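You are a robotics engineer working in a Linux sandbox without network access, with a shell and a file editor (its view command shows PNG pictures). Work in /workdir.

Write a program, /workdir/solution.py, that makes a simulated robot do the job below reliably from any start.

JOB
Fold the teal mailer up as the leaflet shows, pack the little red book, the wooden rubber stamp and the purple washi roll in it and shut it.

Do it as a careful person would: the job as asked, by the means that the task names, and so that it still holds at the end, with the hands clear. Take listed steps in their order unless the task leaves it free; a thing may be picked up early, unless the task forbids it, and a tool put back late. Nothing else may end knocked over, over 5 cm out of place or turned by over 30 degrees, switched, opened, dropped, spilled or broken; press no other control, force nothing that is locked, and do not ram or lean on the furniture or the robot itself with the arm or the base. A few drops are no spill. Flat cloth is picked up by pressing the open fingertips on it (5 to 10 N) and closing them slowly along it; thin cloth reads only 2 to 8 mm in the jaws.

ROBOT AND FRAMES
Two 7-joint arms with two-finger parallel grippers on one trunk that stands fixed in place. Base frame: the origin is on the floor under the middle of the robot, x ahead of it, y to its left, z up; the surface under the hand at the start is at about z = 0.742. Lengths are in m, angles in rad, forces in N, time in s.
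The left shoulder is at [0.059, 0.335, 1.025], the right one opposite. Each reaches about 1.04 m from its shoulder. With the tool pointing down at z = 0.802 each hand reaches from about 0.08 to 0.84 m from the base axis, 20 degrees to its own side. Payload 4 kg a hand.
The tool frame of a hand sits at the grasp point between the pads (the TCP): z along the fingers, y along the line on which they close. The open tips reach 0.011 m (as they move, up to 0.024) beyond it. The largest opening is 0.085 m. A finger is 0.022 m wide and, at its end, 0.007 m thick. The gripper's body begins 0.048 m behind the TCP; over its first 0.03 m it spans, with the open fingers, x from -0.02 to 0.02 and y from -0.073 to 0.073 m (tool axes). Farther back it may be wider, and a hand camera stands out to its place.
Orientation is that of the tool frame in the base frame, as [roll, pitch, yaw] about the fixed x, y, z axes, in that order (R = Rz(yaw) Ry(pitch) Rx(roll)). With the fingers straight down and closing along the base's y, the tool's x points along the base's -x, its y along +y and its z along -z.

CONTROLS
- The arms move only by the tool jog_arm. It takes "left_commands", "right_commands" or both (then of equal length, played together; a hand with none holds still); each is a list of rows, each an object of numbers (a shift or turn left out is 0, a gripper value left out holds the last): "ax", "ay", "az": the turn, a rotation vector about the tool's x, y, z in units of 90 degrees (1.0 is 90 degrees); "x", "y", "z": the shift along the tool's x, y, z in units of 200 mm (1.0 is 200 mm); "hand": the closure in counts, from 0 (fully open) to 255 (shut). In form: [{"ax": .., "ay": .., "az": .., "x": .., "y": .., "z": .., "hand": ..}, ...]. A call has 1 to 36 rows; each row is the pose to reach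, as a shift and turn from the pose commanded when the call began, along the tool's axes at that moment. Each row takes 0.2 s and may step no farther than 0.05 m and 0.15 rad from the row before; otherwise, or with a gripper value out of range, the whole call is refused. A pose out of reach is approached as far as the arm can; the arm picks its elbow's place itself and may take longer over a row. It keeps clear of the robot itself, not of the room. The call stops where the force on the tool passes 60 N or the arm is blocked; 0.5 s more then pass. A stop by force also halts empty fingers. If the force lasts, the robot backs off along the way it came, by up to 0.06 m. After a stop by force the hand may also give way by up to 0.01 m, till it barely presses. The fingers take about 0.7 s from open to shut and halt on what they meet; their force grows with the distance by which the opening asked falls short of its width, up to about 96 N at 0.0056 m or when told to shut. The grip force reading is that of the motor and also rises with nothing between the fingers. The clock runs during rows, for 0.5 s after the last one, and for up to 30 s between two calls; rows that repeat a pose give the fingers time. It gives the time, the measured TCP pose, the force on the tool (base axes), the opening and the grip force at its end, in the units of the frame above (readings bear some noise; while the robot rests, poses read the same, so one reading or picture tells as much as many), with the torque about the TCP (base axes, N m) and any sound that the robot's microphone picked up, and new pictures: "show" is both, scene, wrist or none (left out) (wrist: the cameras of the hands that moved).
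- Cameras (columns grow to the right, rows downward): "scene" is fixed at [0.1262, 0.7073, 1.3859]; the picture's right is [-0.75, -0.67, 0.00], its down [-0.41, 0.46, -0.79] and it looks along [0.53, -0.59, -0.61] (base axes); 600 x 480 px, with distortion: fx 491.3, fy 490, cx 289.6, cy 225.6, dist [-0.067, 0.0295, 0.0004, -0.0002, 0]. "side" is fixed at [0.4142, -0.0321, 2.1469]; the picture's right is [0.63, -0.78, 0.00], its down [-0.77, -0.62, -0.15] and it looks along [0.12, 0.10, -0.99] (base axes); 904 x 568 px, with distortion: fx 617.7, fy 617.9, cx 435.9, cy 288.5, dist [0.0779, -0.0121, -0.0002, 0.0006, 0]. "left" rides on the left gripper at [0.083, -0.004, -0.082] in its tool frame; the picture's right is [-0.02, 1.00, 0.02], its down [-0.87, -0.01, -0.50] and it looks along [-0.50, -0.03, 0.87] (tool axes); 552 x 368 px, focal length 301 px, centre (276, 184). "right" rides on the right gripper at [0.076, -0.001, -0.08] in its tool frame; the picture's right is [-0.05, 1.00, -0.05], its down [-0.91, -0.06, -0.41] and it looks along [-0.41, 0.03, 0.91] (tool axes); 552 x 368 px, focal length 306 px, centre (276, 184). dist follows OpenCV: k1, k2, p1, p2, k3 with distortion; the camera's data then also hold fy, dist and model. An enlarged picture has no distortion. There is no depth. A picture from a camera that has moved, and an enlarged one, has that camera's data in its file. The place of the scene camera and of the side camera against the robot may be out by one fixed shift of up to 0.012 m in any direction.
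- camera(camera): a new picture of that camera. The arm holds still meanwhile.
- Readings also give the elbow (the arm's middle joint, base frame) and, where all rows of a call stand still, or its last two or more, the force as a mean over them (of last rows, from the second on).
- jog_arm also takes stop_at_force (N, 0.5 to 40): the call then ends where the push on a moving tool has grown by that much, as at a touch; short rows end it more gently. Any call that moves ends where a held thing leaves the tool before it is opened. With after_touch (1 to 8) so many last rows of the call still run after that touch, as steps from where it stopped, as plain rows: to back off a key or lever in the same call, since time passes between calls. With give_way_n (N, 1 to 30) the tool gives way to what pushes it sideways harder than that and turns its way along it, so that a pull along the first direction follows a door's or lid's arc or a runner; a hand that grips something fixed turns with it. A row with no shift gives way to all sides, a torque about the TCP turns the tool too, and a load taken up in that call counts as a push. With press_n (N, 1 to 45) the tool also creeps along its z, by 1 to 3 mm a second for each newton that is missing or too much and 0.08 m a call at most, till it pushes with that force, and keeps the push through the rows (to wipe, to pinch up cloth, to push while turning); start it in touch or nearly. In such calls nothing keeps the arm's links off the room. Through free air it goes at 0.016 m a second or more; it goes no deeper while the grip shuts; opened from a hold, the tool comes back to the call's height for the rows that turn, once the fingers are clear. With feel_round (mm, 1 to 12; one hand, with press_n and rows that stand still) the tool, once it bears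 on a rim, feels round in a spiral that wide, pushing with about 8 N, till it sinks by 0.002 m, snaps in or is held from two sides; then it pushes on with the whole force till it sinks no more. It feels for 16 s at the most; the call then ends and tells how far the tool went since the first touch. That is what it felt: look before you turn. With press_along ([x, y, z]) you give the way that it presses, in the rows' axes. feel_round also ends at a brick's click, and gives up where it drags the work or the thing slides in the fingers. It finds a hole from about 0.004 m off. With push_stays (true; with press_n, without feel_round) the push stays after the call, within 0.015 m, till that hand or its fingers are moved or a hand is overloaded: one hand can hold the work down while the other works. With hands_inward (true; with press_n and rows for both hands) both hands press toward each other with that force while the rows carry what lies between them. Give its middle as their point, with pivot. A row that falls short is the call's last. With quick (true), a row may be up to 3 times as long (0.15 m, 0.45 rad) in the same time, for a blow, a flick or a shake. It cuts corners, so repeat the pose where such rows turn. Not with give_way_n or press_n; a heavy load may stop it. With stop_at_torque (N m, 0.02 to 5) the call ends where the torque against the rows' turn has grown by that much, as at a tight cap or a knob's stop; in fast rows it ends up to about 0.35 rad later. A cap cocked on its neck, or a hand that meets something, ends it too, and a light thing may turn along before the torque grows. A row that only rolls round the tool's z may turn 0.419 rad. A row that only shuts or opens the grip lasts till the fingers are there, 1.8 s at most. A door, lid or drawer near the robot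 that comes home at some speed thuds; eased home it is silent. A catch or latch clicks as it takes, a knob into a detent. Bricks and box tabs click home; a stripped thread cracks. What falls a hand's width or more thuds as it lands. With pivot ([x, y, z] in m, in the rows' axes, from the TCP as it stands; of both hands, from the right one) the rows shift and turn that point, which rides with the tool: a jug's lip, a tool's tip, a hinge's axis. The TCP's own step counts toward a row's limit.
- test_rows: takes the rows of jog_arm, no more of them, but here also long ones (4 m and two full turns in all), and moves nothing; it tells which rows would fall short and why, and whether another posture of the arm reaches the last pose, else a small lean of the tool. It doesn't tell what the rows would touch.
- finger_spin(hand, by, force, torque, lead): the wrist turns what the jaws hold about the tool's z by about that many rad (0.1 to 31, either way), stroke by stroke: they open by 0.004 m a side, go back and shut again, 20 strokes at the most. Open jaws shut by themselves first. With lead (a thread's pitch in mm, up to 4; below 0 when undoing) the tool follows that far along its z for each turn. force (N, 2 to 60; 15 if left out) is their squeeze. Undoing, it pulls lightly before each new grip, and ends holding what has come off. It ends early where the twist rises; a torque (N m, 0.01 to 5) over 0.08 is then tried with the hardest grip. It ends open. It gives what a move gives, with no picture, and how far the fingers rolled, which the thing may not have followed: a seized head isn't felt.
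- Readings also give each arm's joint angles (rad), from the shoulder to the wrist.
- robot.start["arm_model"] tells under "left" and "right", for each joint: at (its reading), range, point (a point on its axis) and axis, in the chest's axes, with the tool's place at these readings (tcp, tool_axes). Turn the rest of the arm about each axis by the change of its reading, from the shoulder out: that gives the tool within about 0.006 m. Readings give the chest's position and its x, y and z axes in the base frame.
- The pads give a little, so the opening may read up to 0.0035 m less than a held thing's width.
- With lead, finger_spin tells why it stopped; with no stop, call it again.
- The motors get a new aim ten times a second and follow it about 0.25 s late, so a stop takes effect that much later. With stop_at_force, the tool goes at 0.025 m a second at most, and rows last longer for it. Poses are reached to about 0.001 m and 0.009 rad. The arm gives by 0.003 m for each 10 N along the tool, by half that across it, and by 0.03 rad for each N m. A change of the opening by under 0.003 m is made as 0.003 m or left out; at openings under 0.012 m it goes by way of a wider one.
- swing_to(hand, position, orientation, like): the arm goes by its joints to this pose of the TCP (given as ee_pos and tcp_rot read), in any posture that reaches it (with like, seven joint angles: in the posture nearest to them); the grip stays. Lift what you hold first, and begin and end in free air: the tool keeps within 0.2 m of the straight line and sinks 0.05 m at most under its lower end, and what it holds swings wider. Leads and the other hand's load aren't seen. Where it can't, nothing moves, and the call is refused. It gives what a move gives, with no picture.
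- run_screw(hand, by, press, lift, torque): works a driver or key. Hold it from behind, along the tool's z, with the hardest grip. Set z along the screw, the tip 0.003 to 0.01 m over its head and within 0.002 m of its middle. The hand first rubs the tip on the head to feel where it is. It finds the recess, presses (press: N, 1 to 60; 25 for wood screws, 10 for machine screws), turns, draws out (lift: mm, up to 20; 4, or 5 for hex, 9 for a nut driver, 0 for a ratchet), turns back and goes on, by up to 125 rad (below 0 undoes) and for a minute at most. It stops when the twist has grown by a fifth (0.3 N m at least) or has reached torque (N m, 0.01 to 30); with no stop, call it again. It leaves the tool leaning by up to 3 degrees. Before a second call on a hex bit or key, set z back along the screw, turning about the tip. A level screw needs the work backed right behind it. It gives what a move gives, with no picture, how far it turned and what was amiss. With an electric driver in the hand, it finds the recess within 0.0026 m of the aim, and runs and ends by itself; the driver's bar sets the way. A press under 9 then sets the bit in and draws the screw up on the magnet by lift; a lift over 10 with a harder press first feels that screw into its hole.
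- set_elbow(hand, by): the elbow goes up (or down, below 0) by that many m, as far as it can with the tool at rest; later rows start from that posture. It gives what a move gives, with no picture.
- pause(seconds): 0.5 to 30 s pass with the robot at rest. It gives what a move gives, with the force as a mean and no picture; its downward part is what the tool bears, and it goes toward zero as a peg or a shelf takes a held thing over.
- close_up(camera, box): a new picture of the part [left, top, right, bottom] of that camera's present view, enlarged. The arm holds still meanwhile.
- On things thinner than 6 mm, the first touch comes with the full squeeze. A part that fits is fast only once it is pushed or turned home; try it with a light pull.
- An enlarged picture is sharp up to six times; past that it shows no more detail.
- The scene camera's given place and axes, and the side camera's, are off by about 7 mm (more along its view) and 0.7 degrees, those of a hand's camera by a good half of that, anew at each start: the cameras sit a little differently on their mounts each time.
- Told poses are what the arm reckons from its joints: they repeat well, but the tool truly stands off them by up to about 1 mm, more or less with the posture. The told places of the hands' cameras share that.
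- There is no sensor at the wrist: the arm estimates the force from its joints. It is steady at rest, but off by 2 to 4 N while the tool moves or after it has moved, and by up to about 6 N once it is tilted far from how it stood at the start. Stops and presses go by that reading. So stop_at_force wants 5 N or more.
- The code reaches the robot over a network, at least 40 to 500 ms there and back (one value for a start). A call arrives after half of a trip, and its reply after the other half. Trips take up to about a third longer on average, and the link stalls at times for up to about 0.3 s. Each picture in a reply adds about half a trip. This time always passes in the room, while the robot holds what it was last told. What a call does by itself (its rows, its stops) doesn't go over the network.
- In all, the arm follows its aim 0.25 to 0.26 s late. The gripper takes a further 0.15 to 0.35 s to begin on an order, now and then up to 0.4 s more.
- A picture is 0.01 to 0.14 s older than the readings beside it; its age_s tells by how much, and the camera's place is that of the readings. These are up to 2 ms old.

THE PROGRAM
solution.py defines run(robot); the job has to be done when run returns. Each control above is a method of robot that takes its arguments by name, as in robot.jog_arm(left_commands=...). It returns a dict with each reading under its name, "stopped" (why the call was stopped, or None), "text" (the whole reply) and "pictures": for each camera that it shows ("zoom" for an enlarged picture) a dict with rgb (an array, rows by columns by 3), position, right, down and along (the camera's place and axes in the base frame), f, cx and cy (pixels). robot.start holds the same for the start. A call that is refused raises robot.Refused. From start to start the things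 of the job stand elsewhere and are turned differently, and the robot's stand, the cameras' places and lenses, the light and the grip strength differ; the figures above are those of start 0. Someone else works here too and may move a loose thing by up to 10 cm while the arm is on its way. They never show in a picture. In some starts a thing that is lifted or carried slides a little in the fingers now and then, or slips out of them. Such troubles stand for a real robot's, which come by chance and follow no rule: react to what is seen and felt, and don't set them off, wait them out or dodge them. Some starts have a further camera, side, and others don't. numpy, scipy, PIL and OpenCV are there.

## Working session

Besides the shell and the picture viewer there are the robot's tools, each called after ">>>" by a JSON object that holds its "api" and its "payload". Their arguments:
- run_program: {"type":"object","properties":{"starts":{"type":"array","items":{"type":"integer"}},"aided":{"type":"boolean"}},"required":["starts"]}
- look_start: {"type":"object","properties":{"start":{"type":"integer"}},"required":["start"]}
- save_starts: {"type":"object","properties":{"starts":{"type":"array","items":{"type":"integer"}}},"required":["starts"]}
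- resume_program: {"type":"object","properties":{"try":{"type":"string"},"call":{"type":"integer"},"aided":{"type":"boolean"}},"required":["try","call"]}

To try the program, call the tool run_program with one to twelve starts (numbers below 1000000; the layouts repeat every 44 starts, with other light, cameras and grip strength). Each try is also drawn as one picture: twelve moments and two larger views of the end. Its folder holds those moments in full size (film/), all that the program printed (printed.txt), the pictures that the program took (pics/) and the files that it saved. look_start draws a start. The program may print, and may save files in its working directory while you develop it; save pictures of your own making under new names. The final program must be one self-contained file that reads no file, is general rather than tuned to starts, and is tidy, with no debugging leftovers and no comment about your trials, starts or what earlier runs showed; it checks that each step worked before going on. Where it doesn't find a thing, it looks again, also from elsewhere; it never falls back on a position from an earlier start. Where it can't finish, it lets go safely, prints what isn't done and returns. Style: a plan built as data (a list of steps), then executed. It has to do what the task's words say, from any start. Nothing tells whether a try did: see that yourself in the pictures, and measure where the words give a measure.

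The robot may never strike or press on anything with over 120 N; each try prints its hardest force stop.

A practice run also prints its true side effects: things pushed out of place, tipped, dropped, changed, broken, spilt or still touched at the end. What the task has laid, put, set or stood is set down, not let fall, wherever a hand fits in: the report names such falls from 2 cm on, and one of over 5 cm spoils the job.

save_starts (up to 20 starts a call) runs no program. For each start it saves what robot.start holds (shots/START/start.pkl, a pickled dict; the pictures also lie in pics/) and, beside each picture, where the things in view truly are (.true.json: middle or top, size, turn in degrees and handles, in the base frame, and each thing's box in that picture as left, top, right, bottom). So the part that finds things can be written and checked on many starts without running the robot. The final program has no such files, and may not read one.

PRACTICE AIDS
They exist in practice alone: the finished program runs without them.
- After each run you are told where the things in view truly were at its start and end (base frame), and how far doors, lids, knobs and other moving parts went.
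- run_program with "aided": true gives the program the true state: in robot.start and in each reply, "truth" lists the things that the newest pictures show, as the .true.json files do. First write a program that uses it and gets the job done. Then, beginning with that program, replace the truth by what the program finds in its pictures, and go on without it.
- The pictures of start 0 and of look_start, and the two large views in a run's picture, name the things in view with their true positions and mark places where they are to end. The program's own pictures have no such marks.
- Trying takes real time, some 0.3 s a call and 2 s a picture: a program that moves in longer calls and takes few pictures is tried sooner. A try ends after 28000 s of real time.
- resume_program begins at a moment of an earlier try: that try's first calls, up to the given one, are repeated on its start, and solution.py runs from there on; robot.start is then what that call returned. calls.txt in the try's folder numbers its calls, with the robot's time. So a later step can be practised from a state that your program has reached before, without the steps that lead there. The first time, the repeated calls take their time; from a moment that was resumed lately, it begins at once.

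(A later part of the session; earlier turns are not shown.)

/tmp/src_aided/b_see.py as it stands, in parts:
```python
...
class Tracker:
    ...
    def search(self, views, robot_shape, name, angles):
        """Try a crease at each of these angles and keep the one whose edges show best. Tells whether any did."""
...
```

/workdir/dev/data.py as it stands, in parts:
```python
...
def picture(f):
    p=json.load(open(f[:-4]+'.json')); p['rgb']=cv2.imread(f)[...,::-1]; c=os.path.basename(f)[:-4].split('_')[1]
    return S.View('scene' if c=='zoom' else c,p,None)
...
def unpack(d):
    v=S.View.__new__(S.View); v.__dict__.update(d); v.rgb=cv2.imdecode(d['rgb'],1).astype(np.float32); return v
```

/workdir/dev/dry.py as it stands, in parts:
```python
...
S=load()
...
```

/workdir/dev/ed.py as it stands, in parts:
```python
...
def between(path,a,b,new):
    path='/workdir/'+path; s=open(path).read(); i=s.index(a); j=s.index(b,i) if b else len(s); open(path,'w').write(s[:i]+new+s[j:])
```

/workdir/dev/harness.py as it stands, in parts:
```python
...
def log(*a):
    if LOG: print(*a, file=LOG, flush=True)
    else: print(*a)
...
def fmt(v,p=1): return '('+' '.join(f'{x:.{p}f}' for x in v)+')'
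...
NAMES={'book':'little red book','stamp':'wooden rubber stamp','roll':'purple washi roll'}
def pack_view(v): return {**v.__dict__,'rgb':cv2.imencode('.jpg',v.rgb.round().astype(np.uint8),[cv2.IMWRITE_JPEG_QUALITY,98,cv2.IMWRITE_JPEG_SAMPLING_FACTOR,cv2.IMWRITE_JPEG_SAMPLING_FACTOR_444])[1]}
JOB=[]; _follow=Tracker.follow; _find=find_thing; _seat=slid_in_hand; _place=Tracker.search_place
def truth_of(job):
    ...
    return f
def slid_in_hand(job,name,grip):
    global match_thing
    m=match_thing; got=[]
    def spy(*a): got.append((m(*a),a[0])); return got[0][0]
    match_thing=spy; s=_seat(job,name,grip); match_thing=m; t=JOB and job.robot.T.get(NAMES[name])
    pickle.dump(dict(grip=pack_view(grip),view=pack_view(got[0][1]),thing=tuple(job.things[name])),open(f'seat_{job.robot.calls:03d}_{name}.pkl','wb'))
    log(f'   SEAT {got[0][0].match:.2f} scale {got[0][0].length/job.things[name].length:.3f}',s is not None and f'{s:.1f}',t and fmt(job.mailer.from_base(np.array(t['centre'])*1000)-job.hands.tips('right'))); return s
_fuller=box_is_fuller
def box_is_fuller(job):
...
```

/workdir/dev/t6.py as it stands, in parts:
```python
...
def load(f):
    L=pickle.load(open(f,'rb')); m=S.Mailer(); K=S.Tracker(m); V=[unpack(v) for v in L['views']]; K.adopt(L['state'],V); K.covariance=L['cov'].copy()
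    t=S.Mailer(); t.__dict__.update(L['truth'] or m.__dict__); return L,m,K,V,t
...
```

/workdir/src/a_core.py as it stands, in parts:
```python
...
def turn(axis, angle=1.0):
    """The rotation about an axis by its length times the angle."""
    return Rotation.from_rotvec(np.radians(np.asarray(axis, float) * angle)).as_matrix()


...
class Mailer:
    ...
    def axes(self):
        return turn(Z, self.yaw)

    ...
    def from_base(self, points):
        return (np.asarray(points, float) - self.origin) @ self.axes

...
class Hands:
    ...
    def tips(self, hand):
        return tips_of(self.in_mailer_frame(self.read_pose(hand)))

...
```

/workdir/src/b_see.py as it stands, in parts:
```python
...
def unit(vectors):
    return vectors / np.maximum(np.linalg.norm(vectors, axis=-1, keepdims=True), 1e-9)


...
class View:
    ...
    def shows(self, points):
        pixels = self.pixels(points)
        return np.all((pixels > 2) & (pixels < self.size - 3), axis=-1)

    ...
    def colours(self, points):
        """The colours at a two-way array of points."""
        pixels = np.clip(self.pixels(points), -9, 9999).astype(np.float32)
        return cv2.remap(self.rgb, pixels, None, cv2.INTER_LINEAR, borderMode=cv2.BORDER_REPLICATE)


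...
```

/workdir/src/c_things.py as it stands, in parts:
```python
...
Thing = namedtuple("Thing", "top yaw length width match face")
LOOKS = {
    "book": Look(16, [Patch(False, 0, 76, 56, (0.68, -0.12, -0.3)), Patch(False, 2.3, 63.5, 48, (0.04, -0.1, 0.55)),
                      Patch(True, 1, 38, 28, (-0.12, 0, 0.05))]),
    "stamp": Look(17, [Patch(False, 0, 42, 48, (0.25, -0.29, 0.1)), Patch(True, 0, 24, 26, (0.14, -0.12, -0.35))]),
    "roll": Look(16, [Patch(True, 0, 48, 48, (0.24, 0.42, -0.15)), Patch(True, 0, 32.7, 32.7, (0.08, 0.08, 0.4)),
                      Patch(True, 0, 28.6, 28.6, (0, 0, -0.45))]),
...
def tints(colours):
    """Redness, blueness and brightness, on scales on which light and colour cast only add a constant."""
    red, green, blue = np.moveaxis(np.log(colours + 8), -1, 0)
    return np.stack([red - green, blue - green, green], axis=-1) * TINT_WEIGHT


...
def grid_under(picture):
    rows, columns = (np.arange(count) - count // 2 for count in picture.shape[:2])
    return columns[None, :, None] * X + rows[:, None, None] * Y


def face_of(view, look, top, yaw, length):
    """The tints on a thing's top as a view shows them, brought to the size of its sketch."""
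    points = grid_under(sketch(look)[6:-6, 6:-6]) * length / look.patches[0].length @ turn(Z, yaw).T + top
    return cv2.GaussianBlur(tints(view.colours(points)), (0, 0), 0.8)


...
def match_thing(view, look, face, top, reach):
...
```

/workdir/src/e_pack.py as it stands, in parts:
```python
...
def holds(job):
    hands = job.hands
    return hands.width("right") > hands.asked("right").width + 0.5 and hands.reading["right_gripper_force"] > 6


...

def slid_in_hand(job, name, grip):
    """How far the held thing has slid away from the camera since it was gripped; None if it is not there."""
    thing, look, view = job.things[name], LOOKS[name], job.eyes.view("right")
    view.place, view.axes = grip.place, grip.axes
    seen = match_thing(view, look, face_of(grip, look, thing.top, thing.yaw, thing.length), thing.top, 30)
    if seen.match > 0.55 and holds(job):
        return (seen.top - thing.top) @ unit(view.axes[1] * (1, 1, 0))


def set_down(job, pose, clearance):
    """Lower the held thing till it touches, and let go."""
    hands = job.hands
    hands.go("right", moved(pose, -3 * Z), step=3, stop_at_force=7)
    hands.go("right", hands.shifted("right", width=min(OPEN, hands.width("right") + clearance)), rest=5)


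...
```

```bash
cd /workdir; dev/s 37 19 4 5; dev/s 37 10 22 22 | head -50
```

```text
# 037_start19
== 4 turn the blank to face the robot
12 22s go_freely L(77.8 163.6 17.6) e(-0.1 -0.4 0.1) F(1 0 0) w0.0 R(-77.6 -163.6 17.3) e(0.5 0.3 -0.2) F(1 -1 -2) w0.0
13 27s square_up L(-38.4 186.8 52.7) e(0.3 -0.1 0.2) F(1 0 -0) w0.0 R(-8.6 -169.9 52.3) e(-0.1 -0.0 -0.2) F(0 1 -4) w0.0
16 LOOK(0 -4 0) 0.98 zerr-0.7
== 5 raise the front wall
17 32s go_freely L(38.1 11.9 15.5) e(0.1 -0.1 -0.3) F(-1 0 0) w0.0 R(-117.7 -29.7 17.4) e(-0.0 0.3 -0.3) F(0 0 -0) w45.1
18 34s hold_down L(37.7 11.4 8.2) e(-0.4 -0.4 15.2) F(-6 5 37) w0.0
21 LOOK(0 0 0) 0.99
22 36s lift_by_edge lF(-6 5 37) R(-114.4 -29.3 3.8) e(-1.6 0.7 1.7) F(-3 0 5) w45.6
23 38s lift_by_edge lF(-6 5 37) R(-108.9 -29.2 3.4) e(-3.0 0.8 1.3) F(-4 2 5) w45.6 g3
24 39s lift_by_edge lF(-1 3 35) R(-105.1 -29.8 3.3) e(-6.1 0.3 1.1) F(-9 1 5) w46.4 g5
25 40s lift_by_edge lF(3 3 34) R(-99.2 -29.6 3.1) e(-7.1 0.5 0.9) F(-10 -1 7) w46.4 g6
26 41s lift_by_edge lF(3 3 33) R(-94.6 -29.6 2.9) e(-9.3 0.5 0.7) F(-15 -2 8) w46.7 g9
27 42s lift_by_edge lF(4 3 33) R(-88.5 -29.6 3.0) e(-8.4 0.4 0.8) F(-13 -3 7) w46.7 g8
28 44s lift_by_edge lF(4 3 33) R(-83.8 -29.2 3.2) e(-10.0 0.9 1.0) F(-15 -3 7) w46.7 g8
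29 45s lift_by_edge lF(5 3 33) R(-78.2 -29.7 2.8) e(-9.6 0.4 0.6) F(-13 -3 7) w46.7 g8
30 46s lift_by_edge lF(4 4 33) R(-70.9 -29.1 3.0) e(-8.9 0.9 0.8) F(-12 -2 7) w46.7 g8 T(-0.1 0.9 0.1)
31 53s lift_by_edge lF(3 4 34) R(-72.4 -29.6 59.8) e(0.6 0.4 -0.5) F(0 1 -1) w45.1
   LOST
34 LOOK(38 0 4) 0.99
35 56s go_freely lF(4 4 34) R(-117.1 -29.9 17.8) e(0.6 0.1 0.0) F(0 0 -1) w45.1
36 58s lift_by_edge lF(4 4 33) R(-114.0 -29.3 3.4) e(-1.2 0.7 1.4) F(-3 0 3) w45.6
37 59s lift_by_edge lF(4 4 33) R(-109.0 -28.9 3.4) e(-3.1 1.1 1.4) F(-5 0 4) w45.6 g3
38 61s lift_by_edge lF(4 4 33) R(-108.2 -28.7 2.9) e(-8.8 1.4 0.7) F(-15 -3 8) w46.7 g9
39 62s lift_by_edge lF(4 4 33) R(-99.5 -29.1 2.9) e(-7.2 0.9 0.8) F(-12 -3 6) w46.4 g7
40 63s lift_by_edge lF(4 5 34) R(-94.3 -29.2 2.8) e(-9.0 0.8 0.6) F(-14 -3 8) w46.7 g8
41 64s lift_by_edge lF(4 5 34) R(-87.6 -28.9 2.7) e(-9.3 1.1 0.5) F(-15 -3 8) w46.7 g9
42 66s lift_by_edge lF(4 4 33) R(-79.3 -29.0 2.7) e(-8.0 1.0 0.5) F(-13 -2 8) w46.7 g8 T(-0.3 0.8 0.2)
43 67s lift_by_edge lF(4 4 34) R(-74.2 -29.0 2.6) e(-9.8 1.0 0.4) F(-15 -4 9) w47.2 g10
44 68s lift_by_edge lF(4 4 33) R(-66.3 -28.7 2.7) e(-8.9 1.3 0.5) F(-15 -4 7) w46.7 g9
45 75s lift_by_edge lF(4 4 33) R(-64.3 -29.1 65.0) e(-0.3 0.8 -0.3) F(0 0 -1) w45.1
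   LOST
48 LOOK(41 5 7) 0.99
49 78s go_freely lF(5 3 33) R(-116.8 -30.1 17.2) e(0.9 -0.2 -0.6) F(1 0 -1) w45.1
50 80s lift_by_edge lF(5 3 33) R(-113.7 -29.3 3.5) e(-0.9 0.6 1.5) F(-4 0 5) w45.6
51 81s lift_by_edge lF(5 3 33) R(-108.8 -28.7 3.2) e(-3.0 1.3 1.2) F(-4 0 5) w45.6 g3
52 82s lift_by_edge lF(5 3 33) R(-108.1 -28.5 2.9) e(-8.8 1.5 0.7) F(-13 -1 8) w46.7 g8
53 83s lift_by_edge lF(6 3 33) R(-107.4 -28.8 2.7) e(-10.0 1.1 0.5) F(-17 -2 9) w47.2 g10
54 90s lift_by_edge lF(5 3 33) R(-104.7 -30.1 63.6) e(-0.4 -0.2 -1.0) F(2 1 0) w45.1
57 LOOK(3 1 1) 0.99 front=27
58 97s raise_front lF(14 8 34) R(6.2 -46.5 31.9) e(-6.2 -3.9 -2.8) F(-13 -5 1) w46.7 g8
59 99s crease_down lF(14 8 33) R(8.2 -47.6 27.3) e(-6.6 -5.0 -3.0) F(-14 -6 3) w46.7 g8 T(-0.3 0.7 0.5)
60 101s crease_down lF(15 8 33) R(11.3 -47.8 23.7) e(-5.6 -5.2 -1.9) F(-15 -7 3) w46.7 g8
61 102s crease_down lF(15 9 33) R(13.9 -48.0 20.4) e(-4.8 -5.4 -0.4) F(-13 -7 3) w46.4 g7
62 104s crease_down lF(15 9 33) R(15.8 -47.5 16.4) e(-4.1 -5.0 0.5) F(-13 -7 3) w46.4 g7
63 106s crease_down lF(15 9 33) R(17.1 -47.7 12.9) e(-3.7 -5.2 2.0) F(-14 -8 6) w46.4 g7
64 112s crease_down lF(15 9 33) R(17.2 -47.8 12.9) e(-3.7 -5.3 2.0) F(-14 -8 6) w46.4 g6
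65 115s raise_front lF(8 6 33) R(-68.0 -35.5 54.5) e(-0.5 -0.4 -0.6) F(0 -1 -1) w45.1
   LOST
68 LOOK(15 32 36) 0.89 front=47 lfe=-44[0] rfe=-44[0] roll(-481 -51 14 -72)
^^^^^^^^^^^^^^^^
  File "solution.py", line 1488, in check
    raise Failed(f"the {name} panel stands at {self.mailer.bend[name]:.0f} degrees")
<run_path>.Failed: the front panel stands at 47 degrees

# 037_start10
== 22 pack the stamp
262 530s go_freely R(-30.6 -264.8 109.9) e(-0.6 0.2 -0.1) F(-1 0 -0) w85.1
263 536s home_in R(-30.2 -264.5 110.2) e(-0.1 0.5 0.2) F(-1 -1 0) w68.4
264 537s go_freely R(44.1 -306.3 110.2) e(-0.1 -0.6 0.2) F(-2 0 1) w68.4
265   FIND stamp 0.75 (49 -303 23 23) w47.3 ERR(-1 0 -1 -1 -1) 
266 540s go_freely R(48.1 -302.4 40.5) e(-0.7 0.5 0.2) F(-2 -1 2) w68.4
267   FIND stamp 0.73 (50 -303 23 23) w47.8 ERR(0 0 -1 -1 0) 
268 542s take R(49.2 -302.9 32.0) e(-0.5 -0.2 -0.1) F(0 -2 2) w58.3
269 544s take R(49.6 -302.5 10.5) e(-0.1 0.2 0.4) F(-1 -2 2) w58.3
270 547s take R(49.5 -302.3 8.6) e(-0.2 0.4 0.5) F(-2 -2 2) w48.1 g16
272 549s take R(48.7 -302.5 39.3) e(-1.0 0.2 -0.8) F(0 -1 -1) w48.1 g17
273 556s carry_in R(-30.9 -265.0 46.0) e(-0.9 -0.0 -0.0) F(-2 -1 1) w48.1 g16
274 560s carry_in R(-21.8 -26.9 105.0) e(-0.9 0.1 -0.0) F(-1 0 -0) w48.1 g16
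277 LOOK(1 -4 0) 0.88 book(2 43 10 0) stamp(-24 -22 111 -90)
   SEAT 0.48 scale 0.989 False (-0.6 0.7 6.5)
279 570s put_back R(49.5 -298.9 34.6) e(-0.4 -0.2 0.2) F(0 -1 2) w48.1 g16
280 573s set_down R(49.6 -298.8 8.4) e(-0.3 -0.1 2.0) F(-1 -3 4) w48.1 g16
281 575s set_down R(49.6 -298.6 8.3) e(-0.3 0.1 -0.1) F(-1 -1 2) w58.0
282 577s put_back R(49.1 -299.2 58.3) e(-0.8 -0.5 -0.1) F(-1 0 -1) w58.0
283 578s go_freely R(49.2 -298.6 39.5) e(-0.7 0.1 -0.5) F(-2 -1 1) w68.0
284   FIND stamp 0.72 (50 -298 23 23) w47.8 ERR(0 0 -1 0 -0) 
285 580s take R(48.5 -297.6 32.3) e(-1.4 0.3 0.2) F(-1 -1 1) w58.0
286 582s take R(48.8 -297.5 10.2) e(-1.1 0.4 0.1) F(0 0 2) w58.0
287 585s take R(49.0 -297.3 8.1) e(-0.9 0.6 0.0) F(0 0 2) w48.1 g16
289 586s take R(48.7 -297.6 40.6) e(-1.2 0.3 0.5) F(-2 -1 -2) w48.1 g16
290 592s carry_in R(-30.6 -264.9 46.0) e(-0.6 0.2 -0.0) F(-2 0 0) w48.1 g16
291 596s carry_in R(-21.9 -26.7 104.9) e(-1.0 0.3 -0.1) F(-1 -1 0) w48.1 g16
294 LOOK(0 -1 0) 0.89 back=85[90] stamp(-23 -26 111 -90)
   SEAT 0.50 scale 0.992 False (-0.6 1.2 6.6)
296 606s put_back R(49.5 -297.3 33.9) e(-0.8 -0.1 -0.5) F(-1 -2 1) w48.1 g16
297 609s set_down R(50.1 -296.7 7.8) e(-0.3 0.4 1.4) F(-1 0 3) w48.1 g16
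298 612s set_down R(49.7 -296.9 8.3) e(-0.7 0.2 -0.1) F(-2 0 1) w58.0
299 613s put_back R(49.4 -297.4 58.7) e(-1.0 -0.3 0.3) F(-1 0 1) w58.0
300 615s go_freely R(50.8 -297.5 41.4) e(0.4 -0.4 1.4) F(-2 0 -1) w68.0
301   FIND stamp 0.72 (50 -296 23 23) w47.8 ERR(0 0 0 -0 0) 
302 617s take R(49.7 -296.2 32.7) e(-0.7 0.1 0.6) F(-2 -1 1) w58.0
303 619s take R(50.7 -296.1 10.9) e(0.3 0.2 0.8) F(-1 -1 2) w58.0
304 622s take R(50.5 -296.2 8.9) e(0.1 0.1 0.8) F(-2 -1 2) w48.1 g16
306 625s take R(50.3 -296.3 39.6) e(-0.1 0.0 -0.5) F(-1 -2 -1) w48.1 g16
307 630s carry_in R(-30.0 -265.5 45.6) e(0.1 -0.5 -0.5) F(0 0 1) w48.1 g16
308 634s carry_in R(-21.3 -26.9 105.1) e(-0.4 0.1 0.0) F(-1 -2 -1) w48.1 g16
311 LOOK(0 -0 0) 0.87
   SEAT 0.47 scale 0.986 False (0.1 1.2 6.4)
313 644s put_back R(50.5 -296.0 34.9) e(0.3 0.2 0.5) F(-1 -1 1) w48.1 g16
314 647s set_down R(50.7 -296.4 8.5) e(0.5 -0.2 2.1) F(-1 -1 4) w48.1 g16
315 650s set_down R(50.0 -296.6 8.7) e(-0.2 -0.4 0.3) F(-1 0 2) w58.3
316 651s put_back R(49.6 -296.8 58.9) e(-0.6 -0.6 0.5) F(-1 0 -1) w58.3
317 653s go_freely R(50.0 -296.8 40.3) e(-0.2 -0.6 0.2) F(-1 -1 0) w68.0
318   FIND stamp 0.72 (51 -296 23 23) w47.8 ERR(0 1 0 -0 0) 
```

```bash
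cd /workdir && dev/n 37 14 15 5 17 18 20 21 22 23 24
```

```text
#### 14
lift calls 5 9 looks 1 3 4 4 3 3 3 2 2 t 739s
#### 15
2: 0 FIND stamp NONE (153 -412 13 0)
2: 2 FIND roll NONE (65 -412 12 0)
22: SEAT 0.81 scale 0.959 -1.9 (-1.0 0.6 5.1)
lift calls 5 8 looks 1 3 4 4 3 2 2 2 2 t 683s
#### 5
14: 171 LOOK moved(1 -2 0) 0.72 ERR(-0.8 -7.4 -0.1) lfe=96[99] ro=81[65] rt=6[29] ri=6[18]
22: SEAT 0.78 scale 0.935 -4.0 (0.3 0.6 2.7)
22: ! stopped in row 8 (right hand): the force on the tool changed by as much as was asked
27: ! stopped in row 32 (left hand): the held thing left the tool
lift calls 5 9 looks 1 3 4 4 3 2 2 2 2 t 644s
#### 17
23: ! stopped in row 7 (right hand): the held thing left the tool
lift calls 5 11 looks 1 3 4 4 3 2 2 2 2 t 779s
#### 18
lift calls 8 8 looks 1 3 4 4 3 2 2 2 2 t 693s
#### 20
2: 0 FIND roll NONE (-142 -396 15 0)
lift calls 5 9 looks 1 3 4 4 3 2 2 2 2 t 642s
#### 21
lift calls 7 4 looks 1 3 3 4 3 2 2 2 2 t 668s
#### 22
22: SEAT 0.88 scale 0.950 -2.1 (0.4 1.2 4.7)
22: ! stopped in row 8 (right hand): the force on the tool changed by as much as was asked
23: 290 FIND roll 0.78 (-136 -358 22 -0) w49.3 ERR(4 -1 -1 -0 -2)
23: ! stopped in row 7 (right hand): the force on the tool changed by as much as was asked
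lift calls 8 10 looks 1 3 4 4 3 2 2 2 2 t 647s
#### 23
2: 1 FIND stamp NONE (124 -325 17 0)
2: 3 FIND roll NONE (42 -317 17 0)
10: LOST
22: SEAT 0.66 scale 0.970 -1.1 (-0.3 0.1 7.9)
lift calls 8 10 looks 1 3 4 4 3 2 2 2 2 t 734s
#### 24
2: 0 FIND roll NONE (-262 -370 8 0)
lift calls 5 10 looks 1 3 4 4 3 2 2 2 2 t 760s
```

```bash
cd /workdir && dev/s 37 23 5 10 | grep -v "lift_by_edge\|go_freely" | cut -c1-130; dev/s 37 5 13 15 | head -24| cut -c1-140; cat > /tmp/v.py <<'EOF'
import sys; sys.path.insert(0,'dev'); from data import *
rows=[]
for g in sys.argv[1:]:
    f=sorted(glob.glob(g))[0]; L=pickle.load(open(f,'rb')); a,b=unpack(L['grip']),unpack(L['view'])
    rows.append(np.hstack([a.rgb[120:,130:430],b.rgb[120:,130:430]])[...,::-1])
cv2.imwrite('/tmp/a.png',np.vstack([np.hstack(rows[i:i+2]) for i in range(0,len(rows),2)]).astype(np.uint8))
EOF
python3 /tmp/v.py 'runs/037_start10/seat_*stamp*' 'runs/037_start5/seat_*stamp*' 'runs/037_start23/seat_*stamp*' 'runs/037_start22/seat_*stamp*'
```

```text
# 037_start23
== 5 raise the front wall
24 55s hold_down L(38.0 11.8 8.6) e(-0.1 -0.1 15.6) F(-5 4 37) w0.0
27 LOOK(1 0 -0) 0.99 ERR(-0.2 1.4 0.0)
38 LOOK(10 2 2) 1.00 ERR(-0.6 1.3 0.1) front=26
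39 79s raise_front lF(6 2 38) R(9.2 -39.8 41.6) e(-3.5 2.5 7.0) F(-9 3 8) w45.6 g5
40 81s crease_down lF(5 2 38) R(11.5 -39.9 38.3) e(-3.5 2.4 8.1) F(-11 1 10) w45.9 g6
41 82s crease_down lF(6 2 38) R(14.3 -39.8 33.5) e(-2.8 2.6 7.9) F(-9 1 10) w45.6 g4
42 84s crease_down lF(5 2 38) R(16.7 -40.0 28.7) e(-2.1 2.3 7.9) F(-7 3 11) w45.6 g5
43 86s crease_down lF(6 2 38) R(17.3 -40.1 27.1) e(-2.7 2.3 11.2) F(-9 3 15) w45.9 g6
44 88s crease_down lF(6 2 38) R(17.8 -40.1 26.1) e(-2.9 2.2 15.2) F(-10 1 19) w45.9 g7
45 94s crease_down lF(6 2 38) R(17.9 -40.2 26.1) e(-2.8 2.2 15.2) F(-10 1 19) w45.9 g7
46 98s raise_front lF(5 2 38) R(-67.8 -34.9 54.3) e(-0.3 0.3 -0.8) F(0 1 -1) w44.8
49 LOOK(0 -0 0) 1.00 ERR(-0.3 1.6 0.1) front=98 lfe=-44 rfe=-44
== 6 raise the back wall
50 101s let_go L(27.6 10.0 23.1) e(-0.4 0.0 -0.4) F(-2 1 0) w0.0
53 113s hold_down R(-12.4 7.4 5.0) e(2.3 2.2 14.2) F(-5 -1 16) w0.0
54 114s press R(-10.5 9.2 5.1) e(4.2 3.8 22.2) F(-4 -2 28) w0.0
55 116s press R(-9.5 9.9 5.0) e(5.1 4.4 28.0) F(-7 -2 33) w0.0
56 116s press R(-8.8 10.6 4.9) e(5.7 5.0 31.5) F(-8 -1 37) w0.0
59 LOOK(-1 5 0) 1.00 ERR(-0.3 1.3 0.1)
66 LOOK(0 1 0) 0.98 ERR(-0.3 1.5 -0.1) lid=3[7]
76 LOOK(-1 0 0) 0.99 ERR(-0.5 1.7 -0.0) back=12[8] lbe=-3[0]
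77 154s raise_back L(15.5 103.4 161.2) e(-0.7 -0.1 0.3) F(-1 3 2) w45.1 rF(-6 -1 36)
78 155s raise_back L(15.5 103.4 161.2) e(-0.7 -0.1 0.3) F(-1 3 2) w45.1 rF(-6 -1 36)
79 157s raise_back L(158.6 101.0 162.2) e(-0.7 -0.3 -0.5) F(-2 1 -1) w45.1 rF(-6 -1 36)
82 LOOK(0 -1 0) 0.96 back=39[37] lid=10[15]
== 7 crease the back wall
83 160s let_go R(-12.7 0.3 19.3) e(0.0 0.2 -0.7) F(1 3 2) w0.0
86 172s hold_down R(1.8 -170.5 8.8) e(1.8 1.4 10.2) F(-4 1 14) w70.0 g4
87 173s press R(2.4 -170.2 8.5) e(2.5 1.7 15.3) F(-6 -1 22) w70.3 g8
90 LOOK(-4 -6 0) 0.97
91 180s overfold_back L(27.7 10.2 52.4) e(0.5 0.2 -0.5) F(0 0 2) w0.0 rF(-5 0 22)
92 183s crease_down L(18.3 10.4 46.2) e(1.2 0.4 1.4) F(1 2 4) w0.0 rF(-5 0 21)
93 185s crease_down L(16.0 10.3 44.4) e(2.5 0.3 3.5) F(4 2 9) w0.0 rF(-5 0 21)
94 187s crease_down L(14.2 10.2 42.9) e(3.9 0.2 6.3) F(3 1 15) w0.0 rF(-5 0 21)
95 189s crease_down L(12.9 10.0 41.5) e(5.5 -0.0 9.4) F(6 4 21) w0.0 rF(-5 0 21)
96 191s crease_down L(11.8 10.2 40.4) e(6.8 0.2 13.0) F(6 6 26) w0.0 rF(-5 0 21)
97 193s crease_down L(10.3 10.3 38.4) e(7.5 0.3 16.4) F(6 6 35) w0.0 rF(-5 0 21)
98 195s crease_down L(10.0 10.3 37.6) e(7.1 0.3 15.6) F(5 6 34) w0.0 rF(-5 0 21)
99 196s crease_down L(9.5 10.3 37.0) e(6.7 0.2 15.0) F(5 6 33) w0.0 rF(-6 0 21)
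100 197s crease_down L(9.2 10.3 36.5) e(6.3 0.2 14.5) F(5 6 32) w0.0 rF(-5 0 21)
101 199s crease_down L(9.0 10.2 36.0) e(6.1 0.2 14.0) F(4 6 30) w0.0 rF(-6 0 21)
102 201s crease_down L(8.0 10.2 34.8) e(6.8 0.1 18.4) F(3 6 40) w0.0 rF(-5 0 21)
103 202s crease_down L(7.5 10.2 34.2) e(6.3 0.1 17.8) F(3 6 40) w0.0 rF(-5 0 21)
104 203s crease_down L(7.4 10.2 33.9) e(6.2 0.2 17.5) F(4 5 38) w0.0 rF(-6 0 21)
105 204s crease_down L(7.4 10.2 33.3) e(6.2 0.2 16.9) F(3 5 37) w0.0 rF(-5 0 21)
106 206s crease_down L(7.1 10.2 32.9) e(5.9 0.1 16.5) F(3 5 36) w0.0 rF(-6 0 21)
107 207s crease_down L(6.8 10.1 32.4) e(5.6 0.1 16.0) F(3 5 35) w0.0 rF(-6 0 21)
108 213s crease_down L(5.7 10.0 30.2) e(4.6 -0.1 13.8) F(2 5 31) w0.0 rF(-6 0 21)
109 217s overfold_back L(161.1 10.2 211.9) e(0.2 0.2 0.2) F(-2 1 2) w0.0 rF(-6 0 21)
110 218s let_go R(3.7 -165.7 23.6) e(0.0 0.4 0.1) F(-1 1 2) w69.2
113 LOOK(-3 -2 0) 0.74 ERR(-0.9 1.4 0.1) front=86[82] back=99[93] lid=-9[3] lfe=-48 lbe=-45 rbe=-45[-22]
== 8 take hold of the front wall
114 223s hold_front_wall R(-64.9 -41.7 45.7) e(-0.2 0.3 0.7) F(-1 0 2) w44.0
115 228s hold_front_wall R(-59.9 -41.4 45.2) e(-0.2 0.6 0.3) F(0 3 -1) w2.8 g56
116 229s hold_front_wall R(-58.9 -40.9 45.2) e(0.6 1.1 4.3) F(-1 0 5) w2.8 g55 T(1.1 0.0 0.1)
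119 LOOK(1 1 0) 0.77 ERR(-0.6 1.6 -0.1) front=88 flap=6[1] rw=-3[-0]
== 9 draw the mailer out
120 231s slide_mailer R(-60.5 -42.5 45.1) e(-0.3 0.3 0.2) F(-1 1 6) w2.8 g56
121 233s slide_mailer R(-59.3 -41.4 45.3) e(0.8 1.4 4.4) F(-1 1 9) w2.8 g55
124 LOOK(0 0 0) 0.82 back=95[88] lw=-4[0]
== 10 fold the left ears in
128 LOOK(0 0 -0) 0.73 flap=5 lbe=-45[-22]
129 245s fold_ears L(45.4 195.1 26.6) e(-0.1 0.2 -0.4) F(-3 1 1) w0.0 rF(-2 0 7)
132 LOOK(0 -0 0) 0.69 back=88[83] lid=-6[-11]
133 254s fold_ear L(42.6 55.8 26.8) e(-0.4 -0.2 -0.2) F(-6 2 0) w0.0
134 259s fold_ear L(42.6 56.0 26.7) e(-0.4 -0.1 -0.3) F(-6 2 0) w0.0
135 262s fold_ear L(24.6 178.8 26.9) e(-0.9 -0.7 -0.2) F(-5 0 0) w0.0
   LOST
138 LOOK(0 -1 0) 0.80 back=81[73] lid=-10[-6] lfe=-45 lbe=97[94] rbe=-45
139 272s fold_ear L(-34.3 61.5 27.4) e(-0.2 -0.0 0.4) F(-2 2 1) w0.0
140 278s fold_ear L(-42.3 56.0 27.2) e(0.3 -0.1 0.2) F(-1 1 0) w0.0
141 282s fold_ear L(-25.4 179.4 27.0) e(0.8 -0.6 0.0) F(-3 1 0) w0.0 rF(-4 2 7)
144 LOOK(0 1 0) 0.83 ERR(-0.5 1.3 -0.2) lid=-8 lfe=98 lw=-4 rbe=-45[-17]
# 037_start5
== 13 set the back wall upright
153 297s go_freely lF(-1 -2 9) R(103.6 -192.6 133.2) e(-0.7 -0.6 -0.3) F(-3 -1 2) w44.6
156 LOOK(0 0 0) 0.95
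157 301s square_back_wall lF(0 -2 13) R(51.4 -132.4 149.2) e(-0.4 -0.4 0.1) F(2 -3 0) w44.6
158 302s square_back_wall lF(0 -0 12) R(69.5 -192.6 146.6) e(-0.3 -0.6 0.4) F(-2 0 2) w44.6
161 LOOK(0 -0 0) 0.97 back=90
== 14 raise the right outer wall
162 308s go_freely lF(-1 -2 12) R(-20.4 -267.4 31.0) e(-0.4 -0.6 -0.1) F(-2 -1 3) w0.0
165 LOOK(0 -0 0) 0.98
166 311s raise_side L(-59.6 53.2 50.0) e(0.6 4.7 -1.0) F(-2 6 -1) w2.9 g30 T(1.1 -0.2 -0.1) R(-17.8 -248.4 5.7) e(2.0 -6.3 -0.3) F(-3 -11 1)
167 312s raise_side L(-58.9 51.8 48.6) e(1.3 10.2 7.6) F(-6 17 18) w2.9 g30 rF(-3 -10 2)
168 317s raise_side lF(-5 14 19) R(-20.3 -140.2 121.1) e(-0.3 -0.1 0.2) F(-2 -3 2) w76.0
171 LOOK(1 -2 0) 0.72 ERR(-0.8 -7.4 -0.1) lfe=96[99] ro=81[65] rt=6[29] ri=6[18]
== 15 roll the right inner wall in
172 324s roll_side lF(-4 13 19) R(-20.6 -77.9 30.1) e(-0.5 0.3 0.6) F(-3 2 3) w49.3
173 328s roll_side lF(-3 5 18) R(-20.4 -94.1 23.6) e(-0.5 2.5 2.7) F(-2 4 6) w13.0 g9
176 LOOK(0 2 0) 0.97 rfe=90 rbe=90 ro=90 rt=73 ri=107
177 331s roll_side lF(-3 5 18) R(-20.4 -96.7 21.4) e(-0.3 0.2 0.4) F(1 0 0) w13.7
178 334s roll_side lF(-3 4 18) R(-10.5 -96.5 12.6) e(-0.7 2.5 5.5) F(-4 2 9) w13.7
   ! heard: click, click
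179 335s press lF(-2 5 17) R(-10.3 -96.3 11.6) e(-0.5 2.7 10.9) F(-8 -1 19) w13.3
180 336s roll_side lF(-2 4 17) R(-10.3 -96.4 11.6) e(-0.5 2.6 10.9) F(-8 -1 19) w13.3
181 339s roll_side lF(-2 2 18) R(-11.1 -100.0 20.2) e(-0.7 -0.8 -0.1) F(-1 -1 -1) w35.3
```

View /tmp/a.png

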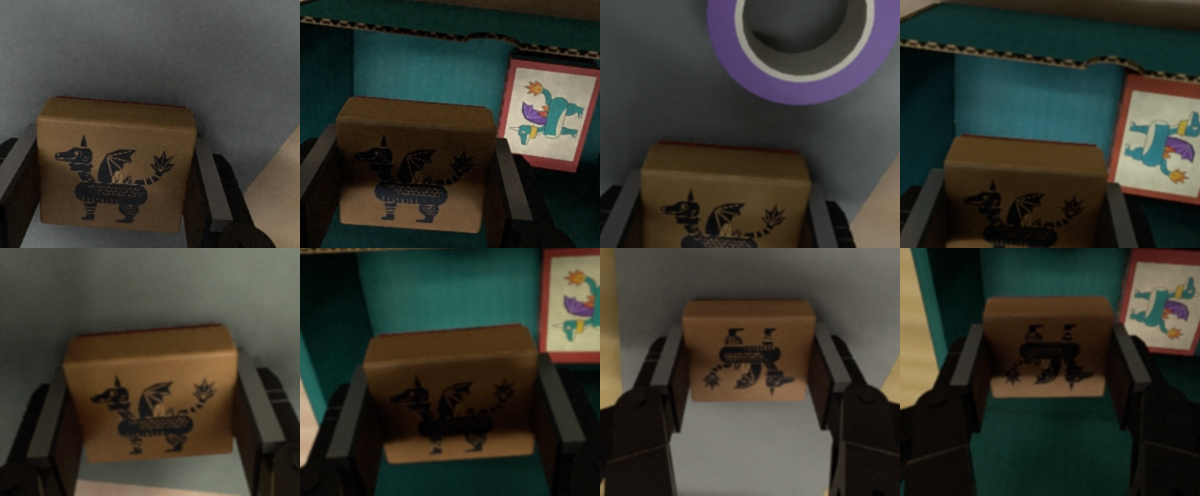

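```bash
cd /workdir && cat > /tmp/l.py <<'EOF'
import glob,re,sys
for d in sorted(glob.glob('runs/'+sys.argv[1])):
    s=0;o=[];prev=[];g=[]
    for l in open(d+'/log.txt'):
        if l.startswith('== '): s=int(l.split()[1])
        if 'lift_by_edge' in l and s in(5,6): prev.append(l)
        if 'LOOK' in l and prev:
            f=lambda l:[float(x) for x in re.search(r' F\(([^)]*)\)',l)[1].split()]
            p=lambda l:[float(x) for x in re.search(r' [LR]\(([^)]*)\)',l)[1].split()]
            h=re.search(r'[lr]F\(([^)]*)\)',prev[-2])
            o.append(f"{'FB'[s-5]} adv{p(prev[-2])[0]-p(prev[0])[0]:.0f} N{f(prev[-2])[0]-f(prev[0])[0]:.0f} H{h and h[1].split()[2]} "+' '.join(re.findall(r'(?:front|back|lid)=\S+',l))); prev=[]
        if s in(8,11,16) and 'hold_front' in l and re.search(r'w2\.\d g(\d+)',l): g.append(re.search(r'w2\.\d g(\d+)',l)[1])
    print(d[5:],' | '.join(o),'grip',*g[1::2])
EOF
python3 /tmp/l.py '03[67]_*'; cat > /tmp/seat.py <<'EOF'
import sys; sys.path.insert(0,'dev'); from data import *
def even(v,s): v.rgb=v.rgb*100/(cv2.GaussianBlur(v.rgb.mean(axis=2),(0,0),s)+4)[...,None]
for name in ('stamp','roll','book'):
  for sg in (0,6,12):
    o=[]
    for d in sorted(glob.glob('runs/037_*')):
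      for f in sorted(glob.glob(d+f'/seat_*{name}*'))[:1]:
        L=pickle.load(open(f,'rb')); a,b=unpack(L['grip']),unpack(L['view']); t=S.Thing(*L['thing']); look=S.LOOKS[name]
        if sg: even(a,sg); even(b,sg)
        s=S.match_thing(b,look,S.face_of(a,look,t.top,t.yaw,t.length),t.top,30)
        o.append(f"{s.match:.2f}/{(s.top-t.top)@S.unit(b.axes[1]*(1,1,0)):.0f}")
    print(name,sg,*o,flush=True)
EOF
OMP_NUM_THREADS=1 python3 /tmp/seat.py
```

```text
036_start11 F adv14 N-18 H36 front=25 | B adv-4 N12 H38 lid=3[7] | B adv-5 N16 H38 back=11[8] grip 64 64 64
036_start12 F adv11 N-16 H38 front=24 | B adv-5 N11 H37  | B adv-6 N17 H36 back=11 lid=5[9] grip 50 49 50
036_start13 F adv10 N-17 H38 front=25 | B adv-3 N14 H38 back=3[-0] lid=3[8] | B adv-6 N16 H38 back=11[7] lid=7[12] grip 74 74 73
036_start14  grip
036_start15 F adv6 N-16 H37 front=25 | B adv-4 N12 H37 back=4[-0] lid=2[8] | B adv-4 N17 H36 back=11[8] grip 85 86 85
036_start16 F adv13 N-16 H37 front=26 | B adv-3 N13 H37 back=5[2] lid=4[9] | B adv-6 N16 H36 back=10 grip 88 88 88
036_start2 F adv14 N-17 H35 front=26 | B adv-5 N11 H39 lid=4[8] | B adv-6 N14 H39 back=10 lid=8[12] grip 26 27 26
036_start8 F adv16 N-17 H39 front=25 | B adv-4 N13 H39 lid=4[7] | B adv-7 N16 H39 back=10 lid=7[11] grip 39 40
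037_start10 F adv16 N-17 H35 front=25 | B adv-7 N11 H38 back=3[-0] lid=4[9] | B adv-8 N15 H38 back=11[8] lid=7[12] grip 49 49 48
037_start14 F adv6 N-18 H37 front=26 | B adv-5 N13 H41 back=3[-0] lid=2[7] | B adv-7 N15 H40 back=10 lid=5[10] grip 31 30
037_start15 F adv7 N-17 H38 front=24 | B adv-3 N12 H39 back=4[-0] lid=2[7] | B adv-3 N16 H39 back=12[9] grip 85 86 85
037_start17 F adv8 N-18 H40 front=26 | B adv-5 N13 H38 lid=4[8] | B adv-6 N15 H38 back=10 lid=8[12] grip 78 79 78
037_start18 F adv15 N-18 H37 front=28 | B adv-4 N13 H38 back=5[2] lid=4[8] | B adv-3 N14 H37 back=10 grip 41 41
037_start19 F adv44 N-9 H33  | F adv48 N-12 H33  | F adv6 N-13 H33 front=27 grip
037_start20 F adv6 N-17 H42 front=25 | B adv-5 N12 H39 lid=4[7] | B adv-6 N16 H38 back=10 lid=7[11] grip 52 51 52
037_start21 F adv16 N-17 H40 front=25 | B adv-4 N11 H36 back=10 grip 18 18 18
037_start22 F adv16 N-17 H38 front=25 | B adv-4 N11 H39 lid=5 | B adv-8 N14 H41 back=11[8] grip 90 89 89
037_start23 F adv18 N-18 H37 front=26 | B adv-6 N11 H37 lid=3[7] | B adv-8 N15 H38 back=12[8] grip 55 55 56
037_start24 F adv7 N-18 H38 front=23 | B adv-4 N13 H38  | B adv-4 N16 H39 back=12[8] lid=5[11] grip 48 48
037_start5 F adv7 N-18 H40 front=27 | B adv-6 N12 H37 lid=5[9] | B adv-6 N14 H37 back=10 grip 30 30
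stamp 0 0.48/-1 0.79/-0 0.79/-2 0.86/-0 0.78/-0 0.78/0 0.73/0 0.87/-2 0.66/-1 0.79/-1 0.78/-4
stamp 6 0.73/0 0.75/0 0.72/-2 0.76/0 0.82/0 0.64/0 0.63/0 0.75/-2 0.58/-0 0.76/-0 0.74/-4
stamp 12 0.69/0 0.74/0 0.74/-2 0.77/0 0.82/0 0.67/0 0.65/0 0.77/-2 0.60/-0 0.76/-0 0.73/-4
roll 0 0.83/-0 0.86/-0 0.90/-0 0.81/-0 0.84/-0 0.81/-0 0.83/-0 0.86/-0 0.83/-0 0.91/0
roll 6 0.82/-0 0.86/-0 0.90/-0 0.81/-0 0.84/-0 0.81/-0 0.83/-0 0.86/-0 0.83/-0 0.91/0
roll 12 0.82/-0 0.85/-0 0.90/-0 0.81/-0 0.84/-0 0.81/-0 0.83/-0 0.85/-0 0.83/-0 0.90/0
book 0 0.82/0 0.94/0 0.91/0 0.96/0 0.96/-0 0.97/-0 0.97/0 0.92/-0 0.88/0 0.92/-0 0.91/-0
book 6 0.93/0 0.96/0 0.95/0 0.96/0 0.97/-0 0.98/-0 0.97/-0 0.93/-0 0.93/-0 0.91/-0 0.90/-0
book 12 0.93/0 0.96/0 0.95/0 0.96/0 0.97/-0 0.98/-0 0.97/-0 0.93/-0 0.93/-0 0.91/-0 0.90/-0
```

```bash
cd /workdir && sed -i 's/^def even.*/def even(v,s): v.rgb=cv2.GaussianBlur(v.rgb,(0,0),2.5)*100\/(cv2.GaussianBlur(v.rgb.mean(axis=2),(0,0),s)+4)[...,None]/; s/(0,6,12)/(8,16)/' /tmp/seat.py; OMP_NUM_THREADS=1 python3 /tmp/seat.py; dev/s 32 5 14 14 | cut -c1-160;  for d in runs/03[67]_*; do grep -h "raise_side L.* R(" $d/log.txt | sed 's/.* L(\([^)]*\)) e([^)]*) F(\([^)]*\)).* R(\([^)]*\)) e([^)]*) F(\([^)]*\)).*/L \2 R \4/' | tr '\n' '|'; echo; done
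```

```text
stamp 8 0.76/0 0.77/-0 0.79/-2 0.80/0 0.86/0 0.65/0 0.64/0 0.81/-2 0.59/-0 0.77/-0 0.80/-4
stamp 16 0.66/-0 0.75/-1 0.78/-2 0.79/-0 0.84/0 0.68/0 0.67/0 0.80/-2 0.60/-1 0.74/-0 0.76/-4
roll 8 0.85/-0 0.88/-0 0.92/-0 0.83/-0 0.86/-0 0.83/-0 0.86/-0 0.89/-0 0.86/-0 0.94/0
roll 16 0.84/-0 0.87/-0 0.92/-0 0.83/-0 0.86/-0 0.82/-0 0.85/-0 0.88/-0 0.85/-0 0.93/1
book 8 0.96/0 0.98/0 0.96/-0 0.97/0 0.98/-0 0.99/-0 0.99/-0 0.95/-0 0.95/0 0.93/-0 0.93/-0
book 16 0.95/0 0.97/0 0.96/0 0.97/0 0.98/0 0.99/-0 0.99/-0 0.94/-0 0.94/0 0.93/-0 0.55/-28
# 032_start5
== 14 raise the right outer wall
151 285s go_freely lF(-2 -3 10) R(-19.6 -267.5 31.5) e(0.5 -0.5 0.4) F(-1 -1 1) w0.0
154 LOOK(0 -1 0) 0.99
155 289s raise_side L(-60.2 47.9 50.9) e(0.1 0.1 -0.5) F(-2 -1 1) w2.9 g30 R(-21.0 -241.2 5.8) e(-0.9 0.9 -0.3) F(-2 -3 2) w0.0
156 290s raise_side L(-60.9 41.9 44.6) e(-0.8 -0.0 3.8) F(-3 -2 13) w2.9 g30 T(0.9 -0.2 0.1)
157 295s raise_side lF(-3 -2 13) R(-20.4 -140.5 120.5) e(-0.4 -0.4 -0.1) F(-2 -3 1) w74.9
160 LOOK(-1 0 0) 0.95 ro=85 rt=7 ri=7
L 1 1 2 R 1 2 1|L 1 2 1 R 3 1 -1|
L 2 -4 -1 R -0 -3 2|L -0 -1 -2 R -0 -1 0|
L 0 -2 -0 R 3 -2 1|L -1 -0 -0 R 2 -2 -0|

L -2 -1 1 R -2 -1 -3|L -2 0 2 R -1 2 -2|
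L 0 -1 -0 R 0 -2 -0|L -0 -0 -1 R 1 1 -1|
L -3 -3 -0 R -0 3 1|L -2 -3 0 R 0 2 -1|
L -1 -0 4 R -3 -3 -0|L -3 1 2 R -3 -1 -0|
L -2 -1 0 R -0 -2 -1|L -2 0 1 R -0 0 -1|
L -1 0 -2 R -2 -3 2|L -1 2 -0 R -1 -0 -1|
L -2 -2 -0 R -1 -2 -0|L -2 0 2 R -1 -1 -2|
L 2 -2 0 R 0 -0 1|L 2 2 -1 R -1 0 1|
L -2 -0 -3 R 2 -2 -1|L -0 1 -3 R 2 -2 -2|

L -1 0 -1 R -0 -2 1|L -0 3 -3 R -1 -2 1|
L -2 0 0 R 2 -4 -0|L -2 1 1 R 1 -4 0|
L 0 0 1 R -0 -1 1|L -2 1 -0 R 0 -1 0|
L -4 1 3 R -0 2 0|L -4 2 0 R -3 2 1|
L 0 1 0 R -0 4 1|L -0 2 1 R 1 5 0|
L -2 6 -1 R -3 -11 1|L -1 -1 -0 R -1 2 1|
```

```bash
cd /workdir && sed -i 's/^def even.*/def even(v,s): v.rgb=100*(cv2.GaussianBlur(v.rgb,(0,0),2)+8)\/(cv2.GaussianBlur(v.rgb,(0,0),s)+8)/; s/(8,16)/(6,10)/' /tmp/seat.py; OMP_NUM_THREADS=1 python3 /tmp/seat.py
```

```text
stamp 6 0.78/-0 0.81/-0 0.83/-2 0.84/-0 0.88/0 0.84/-0 0.81/0 0.77/-2 0.70/-0 0.82/0 0.80/-4
stamp 10 0.73/-0 0.77/0 0.82/-2 0.83/-0 0.87/-0 0.80/-0 0.78/0 0.74/-2 0.69/-0 0.79/0 0.77/-4
roll 6 0.74/0 0.78/0 0.87/0 0.73/0 0.77/0 0.74/-0 0.76/0 0.76/0 0.76/0 0.78/0
roll 10 0.77/0 0.81/0 0.89/0 0.75/0 0.80/0 0.77/0 0.79/0 0.81/0 0.79/0 0.84/0
book 6 0.94/0 0.95/0 0.95/0 0.96/0 0.94/-0 0.97/0 0.96/0 0.94/0 0.91/-0 0.95/0 0.00/0
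book 10 0.95/0 0.96/0 0.96/0 0.97/0 0.96/-0 0.98/0 0.97/0 0.94/0 0.93/0 0.95/-0 0.11/-2
```

```bash
cd /workdir && cat > /tmp/e.py <<'EOF'
import sys; sys.path.insert(0,'dev'); from ed import *
between('src/e_pack.py','def slid_in_hand','def set_down','''def slid_in_hand(job, name, grip):
    """How far the held thing has slid away from the camera since it was gripped; None if it is not there."""
    view = job.eyes.view("right")
    view.place, view.axes = grip.place, grip.axes
    likeness, slid = follow_face(grip, view, job.things[name])
    return slid if likeness > 0.5 and holds(job) else None


''')
open('src/c_things.py','a').write('''

def follow_face(first, second, thing):
    """How alike the fine pattern on a thing is in two views from one place, and how far it has moved down the picture."""
    points = grid_under(np.zeros((int(thing.width) - 3, int(thing.length) - 3))) @ turn(Z, thing.yaw).T + thing.top
    away = unit(first.axes[1] * (1, 1, 0))

    def pattern(view, shift):
        tint = tints(view.colours(points + shift))
        return (cv2.GaussianBlur(tint, (0, 0), 1) - cv2.GaussianBlur(tint, (0, 0), 2)) * view.shows(points + shift)[..., None]

    wanted = unit(pattern(first, 0).ravel())
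    return max((wanted @ unit(pattern(second, slid * away - sunk * Z).ravel()), slid) for slid in range(-24, 25) for sunk in range(9))
''')
between('dev/harness.py','def slid_in_hand','_fuller=','''_ff=follow_face
def follow_face(a,b,thing):
    r=_ff(a,b,thing); job=JOB[0]; name=[k for k in job.things if job.things[k] is thing][0]; t=job.robot.T.get(NAMES[name])
    pickle.dump(dict(grip=pack_view(a),view=pack_view(b),thing=tuple(thing)),open(f'seat_{job.robot.calls:03d}_{name}.pkl','wb'))
    log(f'   SEAT {r[0]:.2f} scale - {r[1]}',t and fmt(job.mailer.from_base(np.array(t['centre'])*1000)-job.hands.tips('right'))+f" tilt {t['tilt']}"); return r
''')
sub('dev/harness.py',' _seat=slid_in_hand;','')
EOF
python3 /tmp/e.py; cat > /tmp/seat.py <<'EOF'
import sys,time; sys.path.insert(0,'dev'); from data import *
for name in ('stamp','roll','book'):
    o=[];neg=[]
    for d in sorted(glob.glob('runs/03[67]_*')):
      for f in sorted(glob.glob(d+f'/seat_*{name}*'))[:1]:
        L=pickle.load(open(f,'rb')); a,b=unpack(L['grip']),unpack(L['view']); t=S.Thing(*L['thing']); t0=time.time()
        m,s=S.follow_face(a,b,t); o.append(f"{m:.2f}/{s}"); dt=time.time()-t0
        for g in glob.glob(d+'/seat_*')[:3]:
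            if name not in g: b.rgb=unpack(pickle.load(open(g,'rb'))['view']).rgb; neg.append(S.follow_face(a,b,t)[0])
    print(name,*o,'neg',round(max(neg),2),round(dt,2),flush=True)
EOF
OMP_NUM_THREADS=1 python3 /tmp/seat.py; grep -n "slid_in_hand\|match_thing" dev/dry.py
```

```text
stamp 0.90/1 0.93/0 0.88/0 0.92/0 0.89/0 0.89/0 0.86/0 0.90/0 0.88/1 0.92/0 0.91/0 0.89/0 0.82/1 0.85/1 0.83/0 0.93/0 0.77/0 neg 0.15 0.11
roll 0.78/0 0.82/0 0.71/0 0.81/0 0.81/0 0.76/0 0.75/0 0.79/0 0.88/0 0.75/0 0.79/0 0.77/0 0.79/0 0.79/0 0.77/0 0.82/0 neg 0.13 0.11
book 0.98/0 0.99/0 0.98/0 0.99/0 0.98/0 0.98/0 0.98/0 0.97/0 0.97/0 0.98/0 0.98/0 0.99/0 0.99/0 0.97/0 0.97/0 0.97/0 0.96/0 neg 0.29 0.2
118:    S.spot_thing=lambda *a:True; S.holds=lambda j:True; S.teal=lambda c:-job.covered-999; S.slid_in_hand=lambda j,n,g:float(__import__('os').environ.get('SLID',0)); job.eyes.view=lambda c:__import__('types').SimpleNamespace(colours=lambda p:0); job.eyes.tracker.felt_table=lambda h:None
```

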